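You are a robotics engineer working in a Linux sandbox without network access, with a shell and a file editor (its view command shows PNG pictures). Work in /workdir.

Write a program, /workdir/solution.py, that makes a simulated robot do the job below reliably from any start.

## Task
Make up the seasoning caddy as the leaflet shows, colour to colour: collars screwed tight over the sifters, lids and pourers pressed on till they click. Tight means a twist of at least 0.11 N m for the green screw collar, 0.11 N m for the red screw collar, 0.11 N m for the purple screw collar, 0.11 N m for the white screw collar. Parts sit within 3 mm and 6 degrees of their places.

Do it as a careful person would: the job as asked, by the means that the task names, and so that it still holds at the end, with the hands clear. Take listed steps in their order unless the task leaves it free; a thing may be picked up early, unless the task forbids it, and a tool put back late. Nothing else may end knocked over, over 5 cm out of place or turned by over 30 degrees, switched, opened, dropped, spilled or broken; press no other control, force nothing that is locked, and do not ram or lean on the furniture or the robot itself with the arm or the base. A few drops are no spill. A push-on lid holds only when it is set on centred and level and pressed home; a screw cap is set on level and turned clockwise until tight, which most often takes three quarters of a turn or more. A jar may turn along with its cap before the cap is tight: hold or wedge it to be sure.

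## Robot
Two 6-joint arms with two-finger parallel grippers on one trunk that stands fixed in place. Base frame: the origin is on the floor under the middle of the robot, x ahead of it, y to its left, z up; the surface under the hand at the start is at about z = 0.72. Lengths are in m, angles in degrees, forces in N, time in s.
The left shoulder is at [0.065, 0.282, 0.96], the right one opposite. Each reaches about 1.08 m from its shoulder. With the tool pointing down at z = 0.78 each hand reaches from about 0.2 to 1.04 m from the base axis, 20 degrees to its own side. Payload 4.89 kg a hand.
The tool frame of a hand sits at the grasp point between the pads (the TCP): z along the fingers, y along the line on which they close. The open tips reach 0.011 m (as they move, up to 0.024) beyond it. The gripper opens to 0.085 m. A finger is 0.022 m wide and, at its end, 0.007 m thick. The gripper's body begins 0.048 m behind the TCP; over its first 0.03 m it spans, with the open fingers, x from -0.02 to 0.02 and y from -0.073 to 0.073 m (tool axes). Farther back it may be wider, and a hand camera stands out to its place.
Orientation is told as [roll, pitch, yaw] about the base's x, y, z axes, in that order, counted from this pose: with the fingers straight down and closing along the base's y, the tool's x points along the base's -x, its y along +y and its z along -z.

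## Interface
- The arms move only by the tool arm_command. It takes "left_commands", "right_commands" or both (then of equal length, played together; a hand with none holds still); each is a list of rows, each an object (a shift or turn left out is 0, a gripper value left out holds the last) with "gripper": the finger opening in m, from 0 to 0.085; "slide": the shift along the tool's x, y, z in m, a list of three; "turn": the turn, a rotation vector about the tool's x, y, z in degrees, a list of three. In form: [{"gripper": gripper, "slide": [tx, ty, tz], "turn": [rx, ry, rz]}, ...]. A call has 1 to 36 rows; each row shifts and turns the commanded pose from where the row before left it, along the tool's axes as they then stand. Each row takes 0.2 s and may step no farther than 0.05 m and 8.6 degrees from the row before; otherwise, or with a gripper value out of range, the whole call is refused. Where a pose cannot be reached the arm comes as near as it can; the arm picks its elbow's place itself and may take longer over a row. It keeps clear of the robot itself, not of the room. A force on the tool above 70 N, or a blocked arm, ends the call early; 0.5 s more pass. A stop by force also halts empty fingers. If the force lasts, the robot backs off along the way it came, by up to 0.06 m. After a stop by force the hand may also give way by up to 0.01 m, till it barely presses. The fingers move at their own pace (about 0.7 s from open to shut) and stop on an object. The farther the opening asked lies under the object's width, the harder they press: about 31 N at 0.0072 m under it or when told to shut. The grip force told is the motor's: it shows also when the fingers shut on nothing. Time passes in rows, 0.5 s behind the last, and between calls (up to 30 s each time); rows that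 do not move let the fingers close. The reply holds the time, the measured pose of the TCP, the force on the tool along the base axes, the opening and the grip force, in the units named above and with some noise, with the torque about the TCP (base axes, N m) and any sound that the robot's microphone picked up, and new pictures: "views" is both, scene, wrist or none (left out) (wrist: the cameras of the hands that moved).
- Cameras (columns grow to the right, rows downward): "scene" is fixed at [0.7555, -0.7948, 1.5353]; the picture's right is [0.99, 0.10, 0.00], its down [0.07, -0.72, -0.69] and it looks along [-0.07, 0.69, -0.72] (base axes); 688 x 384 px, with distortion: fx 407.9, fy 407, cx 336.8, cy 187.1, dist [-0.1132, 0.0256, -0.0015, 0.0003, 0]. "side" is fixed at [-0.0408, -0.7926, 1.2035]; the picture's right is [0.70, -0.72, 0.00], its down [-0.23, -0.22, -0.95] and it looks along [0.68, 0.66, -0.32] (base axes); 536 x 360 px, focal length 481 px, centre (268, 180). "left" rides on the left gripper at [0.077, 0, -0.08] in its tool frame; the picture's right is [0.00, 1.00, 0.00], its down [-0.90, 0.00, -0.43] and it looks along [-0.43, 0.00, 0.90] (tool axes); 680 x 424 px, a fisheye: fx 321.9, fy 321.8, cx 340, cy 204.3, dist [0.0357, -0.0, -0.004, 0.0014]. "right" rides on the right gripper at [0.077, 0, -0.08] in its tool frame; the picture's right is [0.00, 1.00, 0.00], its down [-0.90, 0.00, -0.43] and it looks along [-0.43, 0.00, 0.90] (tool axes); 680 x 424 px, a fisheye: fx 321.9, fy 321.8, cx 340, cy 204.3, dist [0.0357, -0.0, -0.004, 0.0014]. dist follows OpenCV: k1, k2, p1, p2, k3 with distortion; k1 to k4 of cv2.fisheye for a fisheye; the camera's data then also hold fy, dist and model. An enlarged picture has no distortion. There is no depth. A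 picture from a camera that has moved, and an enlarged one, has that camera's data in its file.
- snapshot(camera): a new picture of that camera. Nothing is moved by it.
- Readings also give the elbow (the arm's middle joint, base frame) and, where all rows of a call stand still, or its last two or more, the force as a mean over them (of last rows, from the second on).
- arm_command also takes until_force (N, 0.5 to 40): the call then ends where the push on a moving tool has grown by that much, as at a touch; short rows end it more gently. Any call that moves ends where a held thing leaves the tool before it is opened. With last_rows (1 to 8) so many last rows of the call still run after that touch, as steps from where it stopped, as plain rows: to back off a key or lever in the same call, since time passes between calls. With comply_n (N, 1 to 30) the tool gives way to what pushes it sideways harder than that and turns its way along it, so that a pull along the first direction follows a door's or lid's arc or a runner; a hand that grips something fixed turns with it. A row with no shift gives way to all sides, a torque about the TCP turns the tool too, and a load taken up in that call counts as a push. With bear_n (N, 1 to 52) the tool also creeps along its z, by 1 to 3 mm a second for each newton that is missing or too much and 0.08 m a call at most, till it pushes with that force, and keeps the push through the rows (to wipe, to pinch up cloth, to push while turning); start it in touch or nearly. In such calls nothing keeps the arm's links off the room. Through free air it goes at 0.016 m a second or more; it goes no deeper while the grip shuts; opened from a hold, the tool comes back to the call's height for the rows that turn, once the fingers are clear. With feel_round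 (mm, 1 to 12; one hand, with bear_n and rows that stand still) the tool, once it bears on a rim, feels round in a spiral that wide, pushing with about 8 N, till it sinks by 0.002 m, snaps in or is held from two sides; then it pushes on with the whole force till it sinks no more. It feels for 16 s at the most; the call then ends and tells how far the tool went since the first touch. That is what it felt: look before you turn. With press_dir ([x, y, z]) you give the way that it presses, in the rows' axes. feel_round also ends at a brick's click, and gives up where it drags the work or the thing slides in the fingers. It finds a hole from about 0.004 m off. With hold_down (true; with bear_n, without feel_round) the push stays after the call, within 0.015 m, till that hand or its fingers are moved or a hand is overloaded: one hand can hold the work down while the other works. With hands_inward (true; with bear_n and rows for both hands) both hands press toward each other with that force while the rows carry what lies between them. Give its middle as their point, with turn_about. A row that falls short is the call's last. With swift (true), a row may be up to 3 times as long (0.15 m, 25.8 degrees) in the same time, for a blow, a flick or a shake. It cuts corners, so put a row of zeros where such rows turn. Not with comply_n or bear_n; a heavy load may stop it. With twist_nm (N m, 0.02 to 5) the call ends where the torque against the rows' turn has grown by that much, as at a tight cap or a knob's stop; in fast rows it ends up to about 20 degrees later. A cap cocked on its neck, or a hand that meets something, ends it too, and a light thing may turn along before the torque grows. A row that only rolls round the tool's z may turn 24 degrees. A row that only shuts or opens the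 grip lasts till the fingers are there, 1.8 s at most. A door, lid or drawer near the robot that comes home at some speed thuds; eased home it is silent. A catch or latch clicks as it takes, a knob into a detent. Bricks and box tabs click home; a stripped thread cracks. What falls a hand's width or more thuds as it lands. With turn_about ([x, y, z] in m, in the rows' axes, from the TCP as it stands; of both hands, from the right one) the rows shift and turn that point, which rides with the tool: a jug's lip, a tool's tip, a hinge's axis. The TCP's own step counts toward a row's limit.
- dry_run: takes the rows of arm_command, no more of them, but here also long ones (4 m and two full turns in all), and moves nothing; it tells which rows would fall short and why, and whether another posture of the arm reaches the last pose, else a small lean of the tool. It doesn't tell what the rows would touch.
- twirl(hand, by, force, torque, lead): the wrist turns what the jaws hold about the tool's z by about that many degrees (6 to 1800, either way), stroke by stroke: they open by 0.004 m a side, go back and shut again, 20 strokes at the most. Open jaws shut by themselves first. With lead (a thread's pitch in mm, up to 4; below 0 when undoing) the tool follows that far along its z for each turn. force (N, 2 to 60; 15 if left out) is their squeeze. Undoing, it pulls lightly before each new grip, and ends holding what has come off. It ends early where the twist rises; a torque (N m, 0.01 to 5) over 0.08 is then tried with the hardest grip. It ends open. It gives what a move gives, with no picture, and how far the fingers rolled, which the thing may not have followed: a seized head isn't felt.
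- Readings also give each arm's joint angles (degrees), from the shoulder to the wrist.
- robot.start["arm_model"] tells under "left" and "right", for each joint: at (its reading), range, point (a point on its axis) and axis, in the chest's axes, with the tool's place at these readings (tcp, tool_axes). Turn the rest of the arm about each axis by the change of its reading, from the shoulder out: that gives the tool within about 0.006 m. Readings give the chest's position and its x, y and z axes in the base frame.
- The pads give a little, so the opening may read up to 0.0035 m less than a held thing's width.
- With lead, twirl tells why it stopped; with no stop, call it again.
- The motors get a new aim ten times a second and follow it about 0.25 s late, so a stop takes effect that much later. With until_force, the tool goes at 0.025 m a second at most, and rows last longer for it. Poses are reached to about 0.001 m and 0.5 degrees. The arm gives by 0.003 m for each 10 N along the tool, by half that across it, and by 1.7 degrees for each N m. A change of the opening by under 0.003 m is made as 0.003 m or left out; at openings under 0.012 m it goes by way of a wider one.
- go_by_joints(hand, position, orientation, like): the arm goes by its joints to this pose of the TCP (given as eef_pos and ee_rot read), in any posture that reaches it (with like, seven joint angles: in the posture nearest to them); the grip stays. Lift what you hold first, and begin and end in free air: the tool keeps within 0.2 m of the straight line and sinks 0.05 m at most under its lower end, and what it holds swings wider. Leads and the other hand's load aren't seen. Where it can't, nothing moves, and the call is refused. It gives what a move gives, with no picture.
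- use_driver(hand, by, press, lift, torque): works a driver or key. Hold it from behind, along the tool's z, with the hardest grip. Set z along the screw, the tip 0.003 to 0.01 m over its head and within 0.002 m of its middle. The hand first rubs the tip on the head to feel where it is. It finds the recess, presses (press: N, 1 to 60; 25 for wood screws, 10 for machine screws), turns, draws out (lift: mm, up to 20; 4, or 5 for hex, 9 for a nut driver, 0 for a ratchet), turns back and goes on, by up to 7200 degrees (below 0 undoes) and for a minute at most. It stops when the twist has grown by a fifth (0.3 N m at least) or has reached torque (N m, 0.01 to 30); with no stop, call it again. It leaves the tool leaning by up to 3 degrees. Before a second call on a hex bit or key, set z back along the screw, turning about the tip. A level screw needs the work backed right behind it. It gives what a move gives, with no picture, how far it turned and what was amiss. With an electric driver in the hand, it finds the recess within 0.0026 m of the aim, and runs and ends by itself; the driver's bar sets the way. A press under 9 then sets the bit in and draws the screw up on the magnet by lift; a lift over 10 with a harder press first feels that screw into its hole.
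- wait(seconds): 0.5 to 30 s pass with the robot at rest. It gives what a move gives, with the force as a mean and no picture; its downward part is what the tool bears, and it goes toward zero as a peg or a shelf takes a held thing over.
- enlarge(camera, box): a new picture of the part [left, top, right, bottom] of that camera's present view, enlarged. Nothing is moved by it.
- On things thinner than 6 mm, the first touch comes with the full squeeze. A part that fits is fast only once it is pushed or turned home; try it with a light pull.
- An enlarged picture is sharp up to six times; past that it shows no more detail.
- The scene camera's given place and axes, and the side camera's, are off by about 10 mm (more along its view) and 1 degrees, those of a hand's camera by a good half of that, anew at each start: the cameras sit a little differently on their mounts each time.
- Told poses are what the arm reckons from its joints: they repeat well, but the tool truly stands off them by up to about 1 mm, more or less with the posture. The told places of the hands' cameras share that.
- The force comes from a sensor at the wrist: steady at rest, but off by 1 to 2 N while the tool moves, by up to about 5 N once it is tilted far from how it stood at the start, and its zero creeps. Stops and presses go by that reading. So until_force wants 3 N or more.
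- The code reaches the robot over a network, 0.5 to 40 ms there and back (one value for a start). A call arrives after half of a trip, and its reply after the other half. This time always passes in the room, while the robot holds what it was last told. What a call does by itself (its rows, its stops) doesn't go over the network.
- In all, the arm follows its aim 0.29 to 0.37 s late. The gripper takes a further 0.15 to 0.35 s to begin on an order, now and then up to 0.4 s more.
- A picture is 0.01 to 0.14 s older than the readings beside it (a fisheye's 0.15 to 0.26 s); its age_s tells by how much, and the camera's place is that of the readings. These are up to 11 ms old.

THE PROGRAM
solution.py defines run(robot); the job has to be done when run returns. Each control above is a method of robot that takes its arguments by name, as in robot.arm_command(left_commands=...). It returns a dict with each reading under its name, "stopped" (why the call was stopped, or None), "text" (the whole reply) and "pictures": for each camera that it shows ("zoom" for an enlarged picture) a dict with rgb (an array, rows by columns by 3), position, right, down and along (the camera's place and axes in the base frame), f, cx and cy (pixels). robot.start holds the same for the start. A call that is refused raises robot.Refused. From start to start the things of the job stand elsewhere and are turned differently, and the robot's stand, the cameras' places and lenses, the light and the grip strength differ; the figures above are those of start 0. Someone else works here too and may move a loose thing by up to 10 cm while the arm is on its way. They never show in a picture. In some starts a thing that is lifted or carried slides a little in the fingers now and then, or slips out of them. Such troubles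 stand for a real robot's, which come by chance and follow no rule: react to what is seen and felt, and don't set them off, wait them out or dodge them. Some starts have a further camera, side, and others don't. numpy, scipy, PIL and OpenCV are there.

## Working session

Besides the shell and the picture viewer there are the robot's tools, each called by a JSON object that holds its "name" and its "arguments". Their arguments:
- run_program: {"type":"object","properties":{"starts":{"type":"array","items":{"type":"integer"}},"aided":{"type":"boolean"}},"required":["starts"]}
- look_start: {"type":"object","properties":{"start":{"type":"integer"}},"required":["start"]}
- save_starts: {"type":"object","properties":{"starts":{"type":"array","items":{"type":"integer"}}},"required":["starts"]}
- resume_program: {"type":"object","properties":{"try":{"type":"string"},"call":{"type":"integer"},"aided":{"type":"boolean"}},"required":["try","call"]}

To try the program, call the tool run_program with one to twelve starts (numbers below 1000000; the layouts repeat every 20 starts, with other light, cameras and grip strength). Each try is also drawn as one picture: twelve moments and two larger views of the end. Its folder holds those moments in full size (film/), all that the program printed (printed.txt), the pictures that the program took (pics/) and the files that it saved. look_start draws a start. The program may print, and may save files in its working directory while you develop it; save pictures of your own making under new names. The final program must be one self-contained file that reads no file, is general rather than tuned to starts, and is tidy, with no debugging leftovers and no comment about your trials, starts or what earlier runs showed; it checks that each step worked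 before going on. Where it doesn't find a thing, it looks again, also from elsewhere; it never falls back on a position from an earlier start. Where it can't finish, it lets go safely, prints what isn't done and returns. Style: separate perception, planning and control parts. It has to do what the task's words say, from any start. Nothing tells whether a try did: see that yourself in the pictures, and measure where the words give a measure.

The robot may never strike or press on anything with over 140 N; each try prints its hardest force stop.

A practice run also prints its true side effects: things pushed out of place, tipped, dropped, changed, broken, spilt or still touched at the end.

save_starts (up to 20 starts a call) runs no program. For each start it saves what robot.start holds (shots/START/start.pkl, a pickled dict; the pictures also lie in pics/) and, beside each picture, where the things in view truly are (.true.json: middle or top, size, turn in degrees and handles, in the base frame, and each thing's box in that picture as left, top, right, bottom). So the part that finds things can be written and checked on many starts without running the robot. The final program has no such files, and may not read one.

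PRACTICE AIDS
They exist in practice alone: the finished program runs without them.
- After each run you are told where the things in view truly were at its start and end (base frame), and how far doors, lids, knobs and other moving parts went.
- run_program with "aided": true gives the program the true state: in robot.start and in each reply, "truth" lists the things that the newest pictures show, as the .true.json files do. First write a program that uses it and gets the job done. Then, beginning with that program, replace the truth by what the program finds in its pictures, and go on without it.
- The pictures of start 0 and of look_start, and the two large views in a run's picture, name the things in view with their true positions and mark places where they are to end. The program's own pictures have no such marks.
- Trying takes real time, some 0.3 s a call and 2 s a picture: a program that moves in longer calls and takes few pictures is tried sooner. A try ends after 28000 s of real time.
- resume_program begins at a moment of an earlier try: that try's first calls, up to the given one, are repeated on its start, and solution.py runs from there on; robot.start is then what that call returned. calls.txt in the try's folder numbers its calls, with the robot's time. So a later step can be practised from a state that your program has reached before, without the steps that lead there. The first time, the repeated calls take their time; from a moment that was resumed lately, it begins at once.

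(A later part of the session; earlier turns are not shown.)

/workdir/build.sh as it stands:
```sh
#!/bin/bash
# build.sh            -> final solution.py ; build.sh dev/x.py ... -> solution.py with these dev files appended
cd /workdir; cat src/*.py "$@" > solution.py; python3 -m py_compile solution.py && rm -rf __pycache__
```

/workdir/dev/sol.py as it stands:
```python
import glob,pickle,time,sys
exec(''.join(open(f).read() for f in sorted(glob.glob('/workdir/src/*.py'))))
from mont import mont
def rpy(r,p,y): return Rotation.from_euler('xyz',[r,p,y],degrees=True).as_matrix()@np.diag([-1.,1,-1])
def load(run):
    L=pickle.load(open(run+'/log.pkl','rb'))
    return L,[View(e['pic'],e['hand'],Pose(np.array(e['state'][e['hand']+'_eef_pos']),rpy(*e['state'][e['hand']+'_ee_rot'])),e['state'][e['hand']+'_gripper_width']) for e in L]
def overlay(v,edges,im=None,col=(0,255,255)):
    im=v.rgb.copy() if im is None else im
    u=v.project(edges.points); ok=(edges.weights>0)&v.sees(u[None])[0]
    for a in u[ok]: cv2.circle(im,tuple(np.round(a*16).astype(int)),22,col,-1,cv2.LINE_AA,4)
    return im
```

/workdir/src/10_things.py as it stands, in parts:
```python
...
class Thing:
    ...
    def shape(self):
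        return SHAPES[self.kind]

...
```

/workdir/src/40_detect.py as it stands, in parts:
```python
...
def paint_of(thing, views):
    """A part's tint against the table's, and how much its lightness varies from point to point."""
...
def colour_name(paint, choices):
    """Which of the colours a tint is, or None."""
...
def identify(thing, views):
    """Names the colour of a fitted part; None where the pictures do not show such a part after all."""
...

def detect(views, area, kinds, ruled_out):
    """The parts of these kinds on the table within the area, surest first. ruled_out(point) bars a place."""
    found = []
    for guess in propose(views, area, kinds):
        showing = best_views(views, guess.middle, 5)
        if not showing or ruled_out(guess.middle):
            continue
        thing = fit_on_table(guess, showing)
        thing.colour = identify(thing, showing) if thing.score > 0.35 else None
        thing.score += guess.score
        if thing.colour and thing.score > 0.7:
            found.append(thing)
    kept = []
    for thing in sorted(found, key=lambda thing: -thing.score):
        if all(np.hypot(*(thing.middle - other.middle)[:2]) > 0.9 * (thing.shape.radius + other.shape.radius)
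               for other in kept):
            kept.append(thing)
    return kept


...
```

```bash
cd /workdir; cat src/70_job.py dev/hook.py dev/e6.py dev/show.py
```

```text
# ======================================================================================================================
# The job
# ======================================================================================================================

SURVEY_HEIGHT = TABLE + 0.36
SURVEY_ROWS = (0.42, 0.59, 0.76)
SURVEY_COLUMNS = {"right": (-0.5, -0.3, -0.1), "left": (0.28, 0.09)}
PARKING = {"right": (0.42, -0.60), "left": (0.38, 0.64)}
STEPS = ("jar", "sifter", "collar", "lid", "cruet", "pourer")
BASE_OF = {"sifter": "jar", "collar": "sifter", "lid": "collar", "pourer": "cruet"}
SEAT_HEIGHTS = {"sifter": 0.078, "collar": -0.002, "lid": 0.016, "pourer": 0.108}  # of its foot over its base's foot


class Job:
    def __init__(self, robot):
        readings = dict(robot.start)
        self.arms = [Arm(robot, hand, readings) for hand in PARKING]
        self.worker = self.scene = None

    # ------------------------------------------------------------------------------------------------ getting about

    def park(self, arm):
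        spot = hand_pose((*PARKING[arm.hand], SURVEY_HEIGHT), 0)
        if pose_gap(arm.pose, spot)[0] < 0.01:
            return
        if self.scene:
            self.follow(arm, spot)
        else:
            arm.rise(SURVEY_HEIGHT)
            arm.move(spot)

    def make_way_for(self, arm):
        for other in self.arms:
            if other is not arm:
                self.park(other)

    def follow(self, arm, target):
        path = plan_path(self.scene, arm.chain, arm.pose, target, arm.body())
        if path is None:
            raise Setback(f"no clear way for the {arm.hand} arm")
        for pose in path:
            arm.move(pose, pace=0.7 if arm.held else 1.0)

    def travel(self, arm, target):
        self.make_way_for(arm)
        self.follow(arm, target)

    # ------------------------------------------------------------------------------------------------------ looking

    def tour(self, arm, shift):
        """Pictures of this arm's side of the table from high up."""
        self.make_way_for(arm)
        views = []
        for index, y in enumerate(SURVEY_COLUMNS[arm.hand]):
            for x in SURVEY_ROWS[::(-1) ** index]:
                arm.move(hand_pose((x + shift[0], y + shift[1], SURVEY_HEIGHT), 0))
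                views.append(arm.look_below())
        return views

    def caddy_views(self, arm, caddy):
        """Pictures of the whole caddy from three sides."""
        self.make_way_for(arm)
        views = []
        for yaw in arm.chain.bearing(caddy.p) + np.radians((-85, 0, 85)):
            outward = caddy.p - 0.04 * turn("z", yaw)[:, 0] - arm.chain.base
            outward *= min(1.0, 0.78 / np.hypot(*outward[:2]))
            arm.move(hand_pose((*(arm.chain.base + outward)[:2], TABLE + 0.30), yaw))
            views.append(arm.look(caddy_edges().placed(caddy).points))
        return views

    def first_survey(self):
        views = [view for arm in self.arms for view in self.tour(arm, (0, 0))]
        caddy, _ = search_caddy(views)
        self.arms.sort(key=lambda arm: -np.linalg.norm(arm.chain.base - caddy.p))
        self.worker = self.arms[-1]
        for arm in self.arms:
            own = [view for view in views if view.hand == arm.hand]
            arm.mount_error, caddy, quality = calibrate(self.caddy_views(arm, caddy), own, caddy)
        errors = {arm.hand: arm.mount_error for arm in self.arms}
        views = [view.calibrated(errors[view.hand]) for view in views]
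        self.scene = Scene(caddy, find_leaflet(views, caddy))
        self.scene.loose = detect(views, WORK_AREA, STEPS, self.scene.ruled_out)
        self.scene.bare = bare_table(views, WORK_AREA)

    def track_caddy(self, arm):
        """Takes the caddy's pose anew from where the hand is."""
        scene = self.scene
        view = arm.look(caddy_edges().placed(scene.caddy).points)
        hiding = [scene.seated_thing(*key) for key in scene.seated] + scene.loose
        hiding += [arm.held.at(arm.pose @ arm.held.pose)] if arm.held else []
        caddy, quality = fit_caddy([view.without(hiding)], scene.caddy)
        if quality < 0.6:
            raise Setback("the caddy is not where it was")
        scene.caddy = caddy

    def confirm(self, arm, thing):
        """Takes a loose part's pose anew from where the hand is."""
        view = arm.look(thing.outline())
        fitted = fit_on_table(thing, [view], (0.005, 0.003, 0.002, 0.001, 0.0007, 0.0005))
        if fitted.score < 0.5 or identify(fitted, [view]) != thing.colour:
            raise Setback(f"the {thing} is not where it was")
        thing.pose = fitted.pose

    def check_hold(self, arm):
        """Takes anew how the held part sits in the fingers."""
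        part = arm.held
        if arm.opening < grip_width(part) - 0.0055:
            raise Setback(f"the {part} is not in the fingers")
        view = arm.look(arm.pose.to_world(part.outline()))
        part.pose, quality = fit_in_hand(part, part.pose, view)
        if quality < 0.4:
            raise Setback(f"the {part} is not seen in the fingers")

    def measure_seated(self, arm, kind, colour):
        """Takes anew where in the caddy a seated part stands."""
        thing = self.scene.seated_thing(kind, colour)
        top = thing.pose.to_world(contour_edges(False, thing.shape.height, thing.shape.radius).points)
        view = arm.look(top).without([arm.held.at(arm.pose @ arm.held.pose)] if arm.held else [])
        fitted = fit_top(thing, view)
        if fitted.score < 0.5:
            raise Setback(f"the {thing} is not seen in its place")
        self.scene.seated[kind, colour] = self.scene.caddy.inverse() @ fitted.pose

    # ----------------------------------------------------------------------------------------------------- handling

    def choose(self, arm, poses, body, ignored):
        """The best of the tool poses that the arm has room and reach for, or None."""
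        ranked = roomiest(self.scene, arm.chain, poses, body, ignored)
        if ranked:
            self.make_way_for(arm)
        for pose in ranked[:8]:
            path = plan_path(self.scene, arm.chain, arm.pose, pose, body)
            if path and arm.can_follow(path):
                return pose
        return None

    def take(self, arm, thing, grasp):
        """Looks at the part from close by, lowers the open fingers round it, grips it and lifts it a little."""
        grip = grasp.inverse() @ thing.pose
        width = grip_width(thing)
        above = UP * (thing.outline()[:, 2].max() + 0.055 - grasp.p[2])
        arm.set_opening(width + 2 * FINGER_GAP)
        self.travel(arm, grasp.shifted(above))
        self.confirm(arm, thing)
        grasp = thing.pose @ grip.inverse()
        arm.move(grasp.shifted(above - UP * 0.02))
        if arm.feel_toward(grasp, 5):
            raise Setback(f"the fingers met something on their way to the {thing}")
        self.confirm(arm, thing)
        arm.move(thing.pose @ grip.inverse())
        arm.set_opening(width - 0.009)
        if not width - 0.0055 < arm.opening < width + 0.002:
            raise Setback(f"the fingers did not close on the {thing}")
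        grip = arm.pose.inverse() @ thing.pose
        arm.held = thing.at(grip.shifted((0, -grip.p[1], 0)))
        self.scene.loose.remove(thing)
        arm.rise(arm.pose.p[2] + 0.015)
        self.check_hold(arm)

    def let_go(self, arm):
        """Opens the fingers just clear of the part and draws them up over it."""
        part = arm.held.at(arm.pose @ arm.held.pose)
        arm.set_opening(grip_width(part) + 2 * FINGER_GAP)
        arm.held = None
        arm.rise(part.outline()[:, 2].max() + 0.055)
        return part

    def goal(self, kind, colour):
        """Where a part is to end."""
        if kind not in BASE_OF:
            return pocket_pose(self.scene.caddy, colour)
        return self.scene.seated_thing(BASE_OF[kind], colour).pose.shifted(UP * SEAT_HEIGHTS[kind])

    def line_up(self, colour):
        """Brings the held part level and exactly over its place, just short of touching. Returns the pose to end in."""
        arm, scene = self.worker, self.scene
        part = arm.held
        goal = self.goal(part.kind, colour)
        options = [goal.nudged((0, 0, 0, 0, 0, angle)) @ part.pose.inverse() for angle in fitting_turns(part)]
        body = np.concatenate([hand_points(grip_width(part) + 2 * FINGER_GAP)])
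        tool = self.choose(arm, options, body, [colour])
        if tool is None:
            raise Setback(f"no room to set the {part} in its place")
        turned = goal.inverse() @ tool @ part.pose
        rim = TABLE + CADDY_HEIGHT
        if part.kind in BASE_OF:
            rim = scene.seated_thing(BASE_OF[part.kind], colour).outline()[:, 2].max()

        def tool_at(foot):
            end = self.goal(part.kind, colour) @ turned
            return end.shifted(UP * (foot - end.p[2])) @ part.pose.inverse()

        self.travel(arm, tool_at(max(rim + 0.09, CARRY_HEIGHT + 0.01)))
        self.track_caddy(arm)
        arm.move(tool_at(rim + 0.055))
        self.check_hold(arm)
        if part.kind in BASE_OF:
            self.measure_seated(arm, BASE_OF[part.kind], colour)
        arm.move(tool_at(rim + 0.004))
        return tool_at(self.goal(part.kind, colour).p[2])




# ---- dev hook
import pickle, time, sys, traceback, os
LOG = []
np.set_printoptions(suppress=True, linewidth=200)
def mm(v): return (np.asarray(v) * 1000).round(1).tolist()
def deg(R): return Rotation.from_matrix(R).as_rotvec(degrees=True).round(1).tolist()
_OUT = open('trace.txt', 'w')
def tr(*a): print(*a, file=_OUT, flush=True)
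_pic = Arm.picture
def _picture(self, box):
    v = _pic(self, box)
    f = sys._getframe(2)
    LOG.append(dict(tag=f.f_code.co_name, hand=self.hand, jpg=cv2.imencode('.jpg', v.rgb, [1, 96])[1], f=v.focus, c=v.centre,
                    told=(v.told.p, v.told.R), tool=(v.tool.p, v.tool.R), opening=v.opening, err=self.mount_error, t=self.readings['time_s']))
    return v
Arm.picture = _picture
_call = Arm.call
def _c(self, name, **k):
    r = _call(self, name, **k)
    extra = [t for t in r['text'].split('\n') if not t.startswith(('left_', 'right_', 'chest', 'time_s')) and 'joints allow' not in t]
    opts = {a: b for a, b in k.items() if not a.endswith('_commands')}
    if extra or (opts and list(opts) != ['until_force']):
        tr('   ', r['time_s'], name, opts, mm(self.pose.p), 'F', r[self.hand + '_force'], 'T', r[self.hand + '_ft_torque'], 'w', r[self.hand + '_gripper_width'], [e.replace('the force on the tool changed by as much as was asked','UF').split('; the commanded pose')[0][:400] for e in extra])
    return r
Arm.call = _c
def _wrap(name, show):
    f = globals()[name]
    def g(*a, **k):
        r = f(*a, **k)
        if sys._getframe(1).f_code.co_name not in ('detect', 'calibrate'): show(r, *a, **k)
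        return r
    globals()[name] = g
def _note(kind, pose): LOG[-1].setdefault('fit', []).append((kind, pose.p, pose.R))
def _s1(r, thing, views, *a): _note(thing.kind, r.pose); tr(' pic', len(LOG) - 1, 'table', thing, mm(r.pose.p), 'd', mm(r.pose.p - thing.pose.p)[:2], deg(r.pose.R @ thing.pose.R.T)[2], 'q', round(r.score, 2))
def _s2(r, thing, view, *a): _note(thing.kind, r.pose); tr(' pic', len(LOG) - 1, 'top', thing, mm(r.pose.p), 'd', mm(r.pose.p - thing.pose.p), 'q', round(r.score, 2))
def _s3(r, thing, grip, view): _note(thing.kind, view.tool @ r[0]); tr(' pic', len(LOG) - 1, 'hand', thing, mm(r[0].p), 'd', mm(r[0].p - grip.p), deg(r[0].R @ grip.R.T), 'q', round(r[1], 2), 'w', view.opening)
def _s4(r, views, guess): _note('caddy', r[0]); tr(' pic', len(LOG) - 1, 'caddy', mm(r[0].p)[:2], 'd', mm(r[0].p - guess.p)[:2], deg(r[0].R @ guess.R.T)[2], 'q', round(r[1], 2))
def _s5(r, *a): tr('calibrate', mm(r[0][:3]), np.degrees(r[0][3:]).round(2), mm(r[1].p), round(np.degrees(r[1].yaw), 2), 'q', round(r[2], 2))
_wrap('fit_on_table', _s1); _wrap('fit_top', _s2); _wrap('fit_in_hand', _s3); _wrap('fit_caddy', _s4); _wrap('calibrate', _s5)
def dump(): pickle.dump(LOG, open('views.pkl', 'wb'))
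def truth(job, word=''):
    r = job.worker.robot.snapshot(camera='scene')
    for t in r.get('truth', []):
        if word in t['name']: tr('  TRUE', t['name'], mm(t['centre']), t['yaw'], t['tilt'], mm(t['foot_top_z']))
def save_state(job, name):
    """For resume_program: prints the number of calls by the time."""
    S = dict(arms=[{k: v for k, v in a.__dict__.items() if k not in ('robot', 'readings')} for a in job.arms],
             job={k: v for k, v in job.__dict__.items() if k not in ('arms', 'worker')}, worker=job.worker.hand)
    def plain(o):
        if isinstance(o, (Pose, Thing, Scene, Kinematics, Plan)): return ('@', type(o).__name__, plain(o.__dict__))
        if isinstance(o, dict): return {k: plain(v) for k, v in o.items()}
        if isinstance(o, list): return [plain(v) for v in o]
        if isinstance(o, tuple): return tuple(plain(v) for v in o)
        return o
    pickle.dump(plain(S), open(name + '.pkl', 'wb')); tr('STATE', name, job.worker.readings['time_s'])
def load_state(robot, path):
    def back(o):
        if isinstance(o, tuple) and len(o) == 3 and isinstance(o[0], str) and o[0] == '@':
            x = object.__new__(globals()[o[1]]); x.__dict__.update(back(o[2])); return x
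        if isinstance(o, dict): return {k: back(v) for k, v in o.items()}
        if isinstance(o, list): return [back(v) for v in o]
        if isinstance(o, tuple): return tuple(back(v) for v in o)
        return o
    S = back(pickle.load(open(path, 'rb'))); job = object.__new__(Job); job.__dict__.update(S['job']); job.arms = []
    readings = dict(robot.wait(seconds=0.5))
    for d in S['arms']:
        a = object.__new__(Arm); a.__dict__.update(d); a.robot = robot; a.readings = readings; a.aim = a.pose; job.arms.append(a)
        if a.hand == S['worker']: job.worker = a
    return job
def run(robot):
    job=load_state(robot,'/workdir/runs/012_start0/s4.pkl'); arm=job.worker; sc=job.scene
    try:
        part=job.let_go(arm); sc.caddy=sc.caddy.shifted((-0.0015,0,0))
        sc.seated['collar','purple']=sc.seated['jar','purple'].shifted(UP*0.076)
        job.measure_seated(arm,'collar','purple')
        thing=[t for t in sc.loose if t.kind=='lid' and t.colour=='purple'][0]
        job.take(arm,thing,job.choose(arm,upright_grasps(thing,0),hand_points(0.051),[thing]))
        end=job.line_up('purple'); tr('aim',mm(end.p),'at',mm(arm.pose.p))
        arm.feel_toward(end.shifted(-UP*0.002),4,0.001); tr('foot',mm((arm.pose@arm.held.pose).p))
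        for i in range(7):
            r=arm.send([{'slide':[0,0,0.0005]}]*4+[{}]*2); tr(mm((arm.pose@arm.held.pose).p),r['right_force'])
            if r['right_force'][2]>35: break
        job.let_go(arm); sc.seated['lid','purple']=sc.seated['collar','purple'].shifted(UP*0.016)
        arm.look(sc.seated_thing('lid','purple').outline())
        for colour in CRUET_COLOURS:
            thing=[t for t in sc.loose if t.kind=='cruet' and t.colour==colour][0]
            job.take(arm,thing,job.choose(arm,upright_grasps(thing,0),hand_points(0.056),[thing]))
            end=job.line_up(colour)
            arm.feel_toward(end.shifted(-UP*0.004),6); tr('foot',mm((arm.pose@arm.held.pose).p))
            part=job.let_go(arm); sc.seated['cruet',colour]=sc.caddy.inverse()@part.pose
            job.measure_seated(arm,'cruet',colour)
        truth(job,'cruet'); save_state(job,'s5'); tr([(str(t),mm(t.middle),t.lying) for t in sc.loose if t.kind=='pourer'])
    except Exception: traceback.print_exc()
    dump()
# show.py RUN idx cols size [raw]: pictures of a run with the fitted edges
from sol import *
def views(run):
    L=pickle.load(open(run+'/views.pkl','rb')); 
    def get(i):
        e=L[i]; R=e['told'][1]
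        pic=dict(rgb=cv2.imdecode(e['jpg'],1),f=e['f'],cx=e['c'][0],cy=e['c'][1],position=e['told'][0],right=R[:,0],down=R[:,1],along=R[:,2])
        v=View(pic,e['hand'],Pose(*e['tool']),e['opening'])
        return v if e['err'] is None else v.calibrated(e['err'])
    return L,get
if __name__=='__main__':
    L,get=views(sys.argv[1])
    idx=eval('list(range(len(L)))['+sys.argv[2]+']') if ':' in sys.argv[2] else [int(a) for a in sys.argv[2].split(',')]
    ims=[]; idx=[i for i in idx if i<len(L)]
    for i in idx:
        v=get(i); im=v.rgb.copy()
        if len(sys.argv)<6:
            for kind,p,R in L[i].get('fit',[]):
                im=overlay(v,caddy_edges().placed(Pose(p,R)) if kind=='caddy' else part_edges(kind,Pose(p,R),v),im)
        ims.append(im)
    mont(ims,int(sys.argv[3]),int(sys.argv[4]),'v/a.png',[f"{i} {L[i]['tag']}" for i in idx])
```

```bash
cd /workdir; ./build.sh dev/hook.py dev/e6.py; ls runs; cat dev/e7.py; cat dev/m10.py; cat dev/sol.py
```

```text
002_start1
003_start1
004_start1
005_start0
005_start1
005_start2
005_start3
005_start4
005_start5
005_start6
005_start7
005_start8
005_start9
006_start0
007_start0
008_start0
009_start0
010_start0
011_start0
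012_start0
013_start0
014_start2
015_start2
def run(robot):
    job=load_state(robot,'/workdir/runs/014_start2/s0.pkl'); arm=job.worker; sc=job.scene
    try:
        for thing in sc.loose:
            if thing.kind!='pourer': continue
            arm.rise(0.9); arm.set_opening(0.05)
            up=thing.at(Pose(thing.middle*[1,1,0]+UP*TABLE)) if thing.lying else thing
            gs=roomiest(sc,arm.chain,upright_grasps(up,0),hand_points(arm.opening),[thing])
            gs=sorted(gs,key=lambda g:arm.chain.wrist_yaw(g)); gs=[gs[int(i)] for i in np.linspace(0,len(gs)-1,4)]
            for g in gs:
                for h in (0.06,0.025) if thing.lying else (0.06,0.0):
                    (job.travel if h==0.06 else Arm.move)(arm,g.shifted(UP*h))
                    v=arm.look(thing.outline()); LOG[-1].update(thing=(id(thing),thing.kind,thing.colour,thing.pose.p,thing.pose.R))
    except Exception: traceback.print_exc()
    dump()
from show import *
import dataclasses
np.set_printoptions(suppress=True,linewidth=220)
L,get=views('runs/014_start2'); G=pickle.load(open('runs/014_start2/G.pkl','rb'))
init={'lid':[(0,11,20.5,0),(0,0.3,21.4,1)],
'sifter':[(0,10.6,18.9,-1),(0,8.3,19,1)],
'collar':[(0,22,14.5,0),(0,22,17.3,0),(0,16,23,-1),(0,16,23,1),(0,0,23.5,1)],
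'jar':[(0,86,15.9,0),(0,86,18.9,0),(1,61.6,21.75,0),(1,55.9,24,1),(1,33.8,24,1),(1,1.3,24,1)],
'cruet':[(0,126,7.45,0),(0,126,10.5,0),(1,79,21.75,0),(1,59,24,1),(1,37,24,1),(1,1.3,24,1)]}
ims=[]
for kind,C in init.items():
    inst=[(Pose(p,R),[get(i) for i in idx]) for k,c,p,R,idx in G.values() if k==kind]
    C=np.array(C,float); n=len(C)
    def scene(x):
        con=tuple((bool(c[0]),(c[1]/1000+x[2*j]),c[2]/1000+x[2*j+1],int(c[3])) for j,c in enumerate(C))
        SHAPES[kind]=dataclasses.replace(SHAPES[kind],contours=con)
        out=[]
        for m,(P,V) in enumerate(inst):
            y=x[2*n+3*m:]; Q=P.nudged((y[0],y[1],0,0,0,y[2])); out+=[(v,part_edges(kind,Q,v)) for v in V]
        return out
    sp=[]
    for c in C: sp+=[0.002,0.001*(not(c[0] and c[3]==1))]
    x,q=align(scene,sp+[0.002,0.002,0.02*C[:,0].max()]*len(inst),(0.002,0.0015,0.001,0.001,0.0007,0.0007))
    S=scene(x); print(kind,round(q,2),[(round(c[1]*1000,2),round(c[2]*1000,2)) for c in SHAPES[kind].contours].__repr__().replace('np.float64',''))
    st=[]
    for v,e in S:
        sc=v.pixels_per_metre(e.points.mean(0)); f,a,w,c=nearest_edges(v,e,max(2,0.0007*sc)); g=((f-v.project(e.points))*a).sum(1)/sc*1000
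        st.append(np.stack([g,w,c]).reshape(3,n,56))
    st=np.concatenate(st,2)
    print('   seen',(st[1].sum(1)/st[2].sum(1)).round(2),'rms',np.sqrt((st[0]**2*st[1]).sum(1)/st[1].sum(1)).round(2))
    if kind=='cruet': ims=[overlay(*S[j]) for j in (0,1,2,8)]
mont(ims,4,380,'v/a.png')
import glob,pickle,time,sys
exec(''.join(open(f).read() for f in sorted(glob.glob('/workdir/src/*.py'))))
from mont import mont
def rpy(r,p,y): return Rotation.from_euler('xyz',[r,p,y],degrees=True).as_matrix()@np.diag([-1.,1,-1])
def load(run):
    L=pickle.load(open(run+'/log.pkl','rb'))
    return L,[View(e['pic'],e['hand'],Pose(np.array(e['state'][e['hand']+'_eef_pos']),rpy(*e['state'][e['hand']+'_ee_rot'])),e['state'][e['hand']+'_gripper_width']) for e in L]
def overlay(v,edges,im=None,col=(0,255,255)):
    im=v.rgb.copy() if im is None else im
    u=v.project(edges.points); ok=(edges.weights>0)&v.sees(u[None])[0]
    for a in u[ok]: cv2.circle(im,tuple(np.round(a*16).astype(int)),22,col,-1,cv2.LINE_AA,4)
    return im
```

{"name": "resume_program", "arguments": {"try": "012_start0", "call": 285, "aided": true}}

```text
start 0: the program ran to its end; ended at 448 s after 10 calls; force stops 0; side effects: none; picture: runs/016_start0/film.png
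truly, at the start (base frame, m): oak caddy middle [0.615, -0.1, 0.739], turned -90.0 degrees; oregano jar middle [0.474, -0.22, 0.763], turned 74.0 degrees; steel sifter middle [0.673, 0.199, 0.725], turned -31.0 degrees; chilli jar middle [0.753, -0.336, 0.763], turned -19.0 degrees; steel sifter middle [0.442, -0.01, 0.725], turned -55.0 degrees; garlic jar middle [0.773, -0.208, 0.763], turned -98.0 degrees; steel sifter middle [0.853, 0.234, 0.725], turned 13.0 degrees; parmesan jar middle [0.769, -0.082, 0.763], turned -13.0 degrees; steel sifter middle [0.7, 0.275, 0.725], turned -127.0 degrees; oil cruet middle [0.651, -0.412, 0.783], turned 179.0 degrees; vinegar cruet middle [0.879, -0.443, 0.783], turned -153.0 degrees; green screw collar middle [0.686, 0.127, 0.731], turned 156.0 degrees; green shaker lid middle [0.481, 0.203, 0.725], turned -156.0 degrees; red screw collar middle [0.512, 0.094, 0.731], turned 78.0 degrees; red shaker lid middle [0.863, 0.153, 0.725], turned 10.0 degrees; purple screw collar middle [0.597, 0.083, 0.731], turned 55.0 degrees
truly, at the end (base frame, m): oak caddy middle [0.615, -0.1, 0.739], turned -90.0 degrees; oregano jar middle [0.573, -0.018, 0.773], turned 90.0 degrees; steel sifter middle [0.654, -0.182, 0.813], turned -62.0 degrees; chilli jar middle [0.574, -0.183, 0.773], turned 0.0 degrees; steel sifter middle [0.656, -0.019, 0.813], turned -71.0 degrees; garlic jar middle [0.656, -0.018, 0.773], turned -91.0 degrees; steel sifter middle [0.853, 0.234, 0.725], turned 13.0 degrees; parmesan jar middle [0.655, -0.182, 0.773], turned 0.0 degrees; steel sifter middle [0.7, 0.275, 0.725], turned -127.0 degrees; oil cruet middle [0.651, -0.412, 0.783], turned 179.0 degrees; vinegar cruet middle [0.879, -0.443, 0.783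], turned -153.0 degrees; green screw collar middle [0.686, 0.127, 0.731], turned 156.0 degrees; green shaker lid middle [0.481, 0.203, 0.725], turned -156.0 degrees; red screw collar middle [0.512, 0.094, 0.731], turned 78.0 degrees; red shaker lid middle [0.863, 0.153, 0.725], turned 10.0 degrees; purple screw collar middle [0.656, -0.018, 0.817], turned 85.0 degrees
Traceback (most recent call last):
  File "solution.py", line 1393, in run
    job.take(arm,thing,job.choose(arm,upright_grasps(thing,0),hand_points(0.051),[thing]))
    ~~~~~~~~^^^^^^^^^^^^^^^^^^^^^^^^^^^^^^^^^^^^^^^^^^^^^^^^^^^^^^^^^^^^^^^^^^^^^^^^^^^^^^
  File "solution.py", line 1256, in take
    self.confirm(arm, thing)
    ~~~~~~~~~~~~^^^^^^^^^^^^
  File "solution.py", line 1213, in confirm
    raise Setback(f"the {thing} is not where it was")
<run_path>.Setback: the purple lid is not where it was
```

```bash
cd /workdir; cut -c1-220 runs/016_start0/trace.txt; cd /workdir; PYTHONPATH=$PYTHONPATH:dev python3 dev/show.py runs/016_start0 0:4 3 500
```

```text
 pic 0 top purple collar [656.6, -17.8, 806.0] d [-0.6, 1.1, 0.0] q 0.81
 pic 1 table purple lid [594.9, 216.1, 720.0] d [0.2, 1.4] 0.0 q 0.9
```

View /workdir/v/a.png

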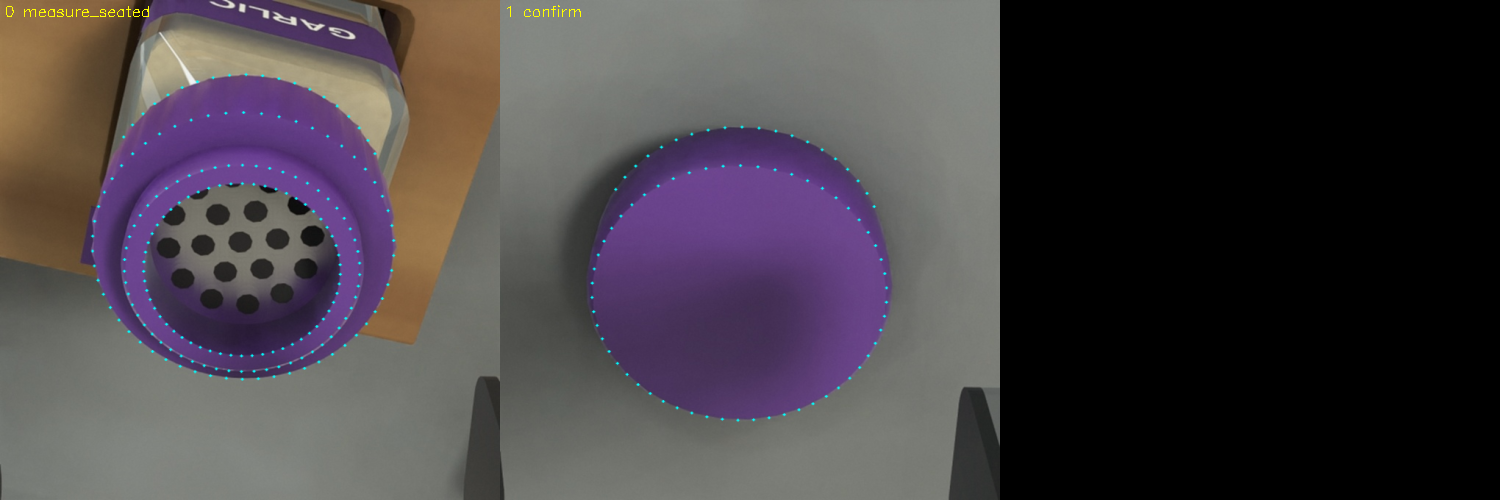

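```bash
cd /workdir; python3 - <<'E'
import re
p='src/70_job.py'; s=open(p).read()
s=s.replace("if fitted.score < 0.5 or identify(fitted, [view]) != thing.colour:","if fitted.score < 0.5 or not looks_like(fitted, view):")
open(p,'w').write(s)
p='src/40_detect.py'; s=open(p).read()
s=s.replace('''def detect(views, area''','''def looks_like(thing, view):
    """Whether a close view, with the hand's shadow in it, leaves a part's colour as it was named."""
    paint, _ = paint_of(thing, [view])
    if np.isnan(paint[0]):
        return True
    if thing.colour in ("white", "grey"):
        return np.hypot(*paint[:2]) < 0.25
    return colour_name(paint, [name for name in thing.shape.colours if name != "white"]) == thing.colour


def detect(views, area''')
open(p,'w').write(s)
E
./build.sh dev/hook.py dev/e6.py
```

```text
(no output)
```

{"name": "resume_program", "arguments": {"try": "012_start0", "call": 285, "aided": true}}

```text
start 0: the program ran to its end; ended at 451 s after 13 calls; force stops 0; side effects: none; picture: runs/017_start0/film.png
truly, at the start (base frame, m): oak caddy middle [0.615, -0.1, 0.739], turned -90.0 degrees; oregano jar middle [0.474, -0.22, 0.763], turned 74.0 degrees; steel sifter middle [0.673, 0.199, 0.725], turned -31.0 degrees; chilli jar middle [0.753, -0.336, 0.763], turned -19.0 degrees; steel sifter middle [0.442, -0.01, 0.725], turned -55.0 degrees; garlic jar middle [0.773, -0.208, 0.763], turned -98.0 degrees; steel sifter middle [0.853, 0.234, 0.725], turned 13.0 degrees; parmesan jar middle [0.769, -0.082, 0.763], turned -13.0 degrees; steel sifter middle [0.7, 0.275, 0.725], turned -127.0 degrees; oil cruet middle [0.651, -0.412, 0.783], turned 179.0 degrees; vinegar cruet middle [0.879, -0.443, 0.783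], turned -153.0 degrees; green screw collar middle [0.686, 0.127, 0.731], turned 156.0 degrees; green shaker lid middle [0.481, 0.203, 0.725], turned -156.0 degrees; red screw collar middle [0.512, 0.094, 0.731], turned 78.0 degrees; red shaker lid middle [0.863, 0.153, 0.725], turned 10.0 degrees; purple screw collar middle [0.597, 0.083, 0.731], turned 55.0 degrees
truly, at the end (base frame, m): oak caddy middle [0.615, -0.1, 0.739], turned -90.0 degrees; oregano jar middle [0.573, -0.018, 0.773], turned 90.0 degrees; steel sifter middle [0.654, -0.182, 0.813], turned -62.0 degrees; chilli jar middle [0.574, -0.183, 0.773], turned 0.0 degrees; steel sifter middle [0.656, -0.019, 0.813], turned -71.0 degrees; garlic jar middle [0.656, -0.018, 0.773], turned -91.0 degrees; steel sifter middle [0.853, 0.234, 0.725], turned 13.0 degrees; parmesan jar middle [0.655, -0.182, 0.773], turned 0.0 degrees; steel sifter middle [0.7, 0.275, 0.725], turned -127.0 degrees; oil cruet middle [0.651, -0.412, 0.783], turned 179.0 degrees; vinegar cruet middle [0.879, -0.443, 0.783], turned -153.0 degrees; green screw collar middle [0.686, 0.127, 0.731], turned 156.0 degrees; green shaker lid middle [0.481, 0.203, 0.725], turned -156.0 degrees; red screw collar middle [0.512, 0.094, 0.731], turned 78.0 degrees; red shaker lid middle [0.863, 0.153, 0.725], turned 10.0 degrees; purple screw collar middle [0.656, -0.018, 0.817], turned 85.0 degrees
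Traceback (most recent call last):
  File "solution.py", line 1403, in run
    job.take(arm,thing,job.choose(arm,upright_grasps(thing,0),hand_points(0.051),[thing]))
    ~~~~~~~~^^^^^^^^^^^^^^^^^^^^^^^^^^^^^^^^^^^^^^^^^^^^^^^^^^^^^^^^^^^^^^^^^^^^^^^^^^^^^^
  File "solution.py", line 1271, in take
    self.confirm(arm, thing)
    ~~~~~~~~~~~~^^^^^^^^^^^^
  File "solution.py", line 1223, in confirm
    raise Setback(f"the {thing} is not where it was")
<run_path>.Setback: the purple lid is not where it was
```

```bash
cd /workdir; cut -c1-260 runs/017_start0/trace.txt
```

```text
 pic 0 top purple collar [656.2, -17.9, 806.0] d [-1.0, 1.0, 0.0] q 0.8
 pic 1 table purple lid [595.0, 216.2, 720.0] d [0.2, 1.5] 0.0 q 0.89
 pic 2 table purple lid [595.2, 216.3, 720.0] d [0.3, 0.1] 0.0 q 0.08
```

```bash
cd /workdir; PYTHONPATH=$PYTHONPATH:dev python3 dev/show.py runs/017_start0 2:3 3 600
```

```text
(no output)
```

View /workdir/v/a.png

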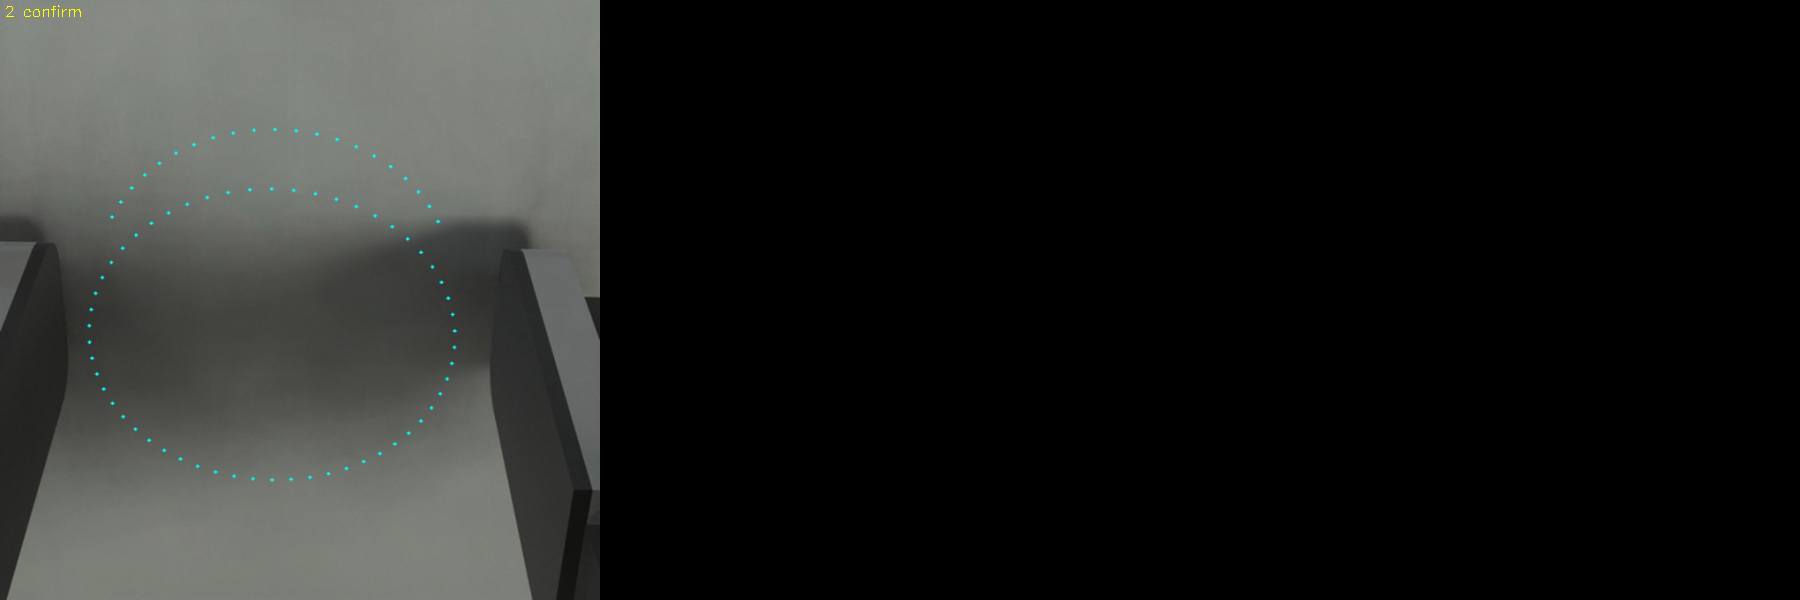

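```bash
cd /workdir; ls runs/017_start0 runs/017_start0/film; tail -14 runs/017_start0/calls.txt | cut -c1-200; python3 -c "
import cv2,glob,numpy as np
f=sorted(glob.glob('runs/017_start0/film/*'));print(len(f))
a=[cv2.imread(x) for x in (f[0],f[-1])];print([x.shape for x in a])
h=500;cv2.imwrite('v/a.png',np.hstack([cv2.resize(x,None,fx=h/x.shape[0],fy=h/x.shape[0]) for x in a]))"
```

```text
runs/017_start0:
calls.txt
film
film.png
pics
printed.txt
solution.py
trace.txt
views.pkl

runs/017_start0/film:
00_371s.png
01_371s.png
02_371s.png
03_437s.png
04_437s.png
05_437s.png
06_437s.png
07_437s.png
08_437s.png
09_451s.png
10_451s.png
11_451s.png
285 436.7 s snapshot
286 437.8 s wait
287 439.2 s arm_command
288 440.7 s arm_command
289 440.8 s enlarge
290 441.1 s dry_run
291 442.8 s arm_command
292 443.9 s arm_command
293 446.4 s arm_command
294 448.0 s arm_command
295 448.1 s enlarge
296 449.2 s arm_command
297 451.3 s arm_command
298 451.3 s enlarge
12
[(400, 640, 3), (400, 640, 3)]
```

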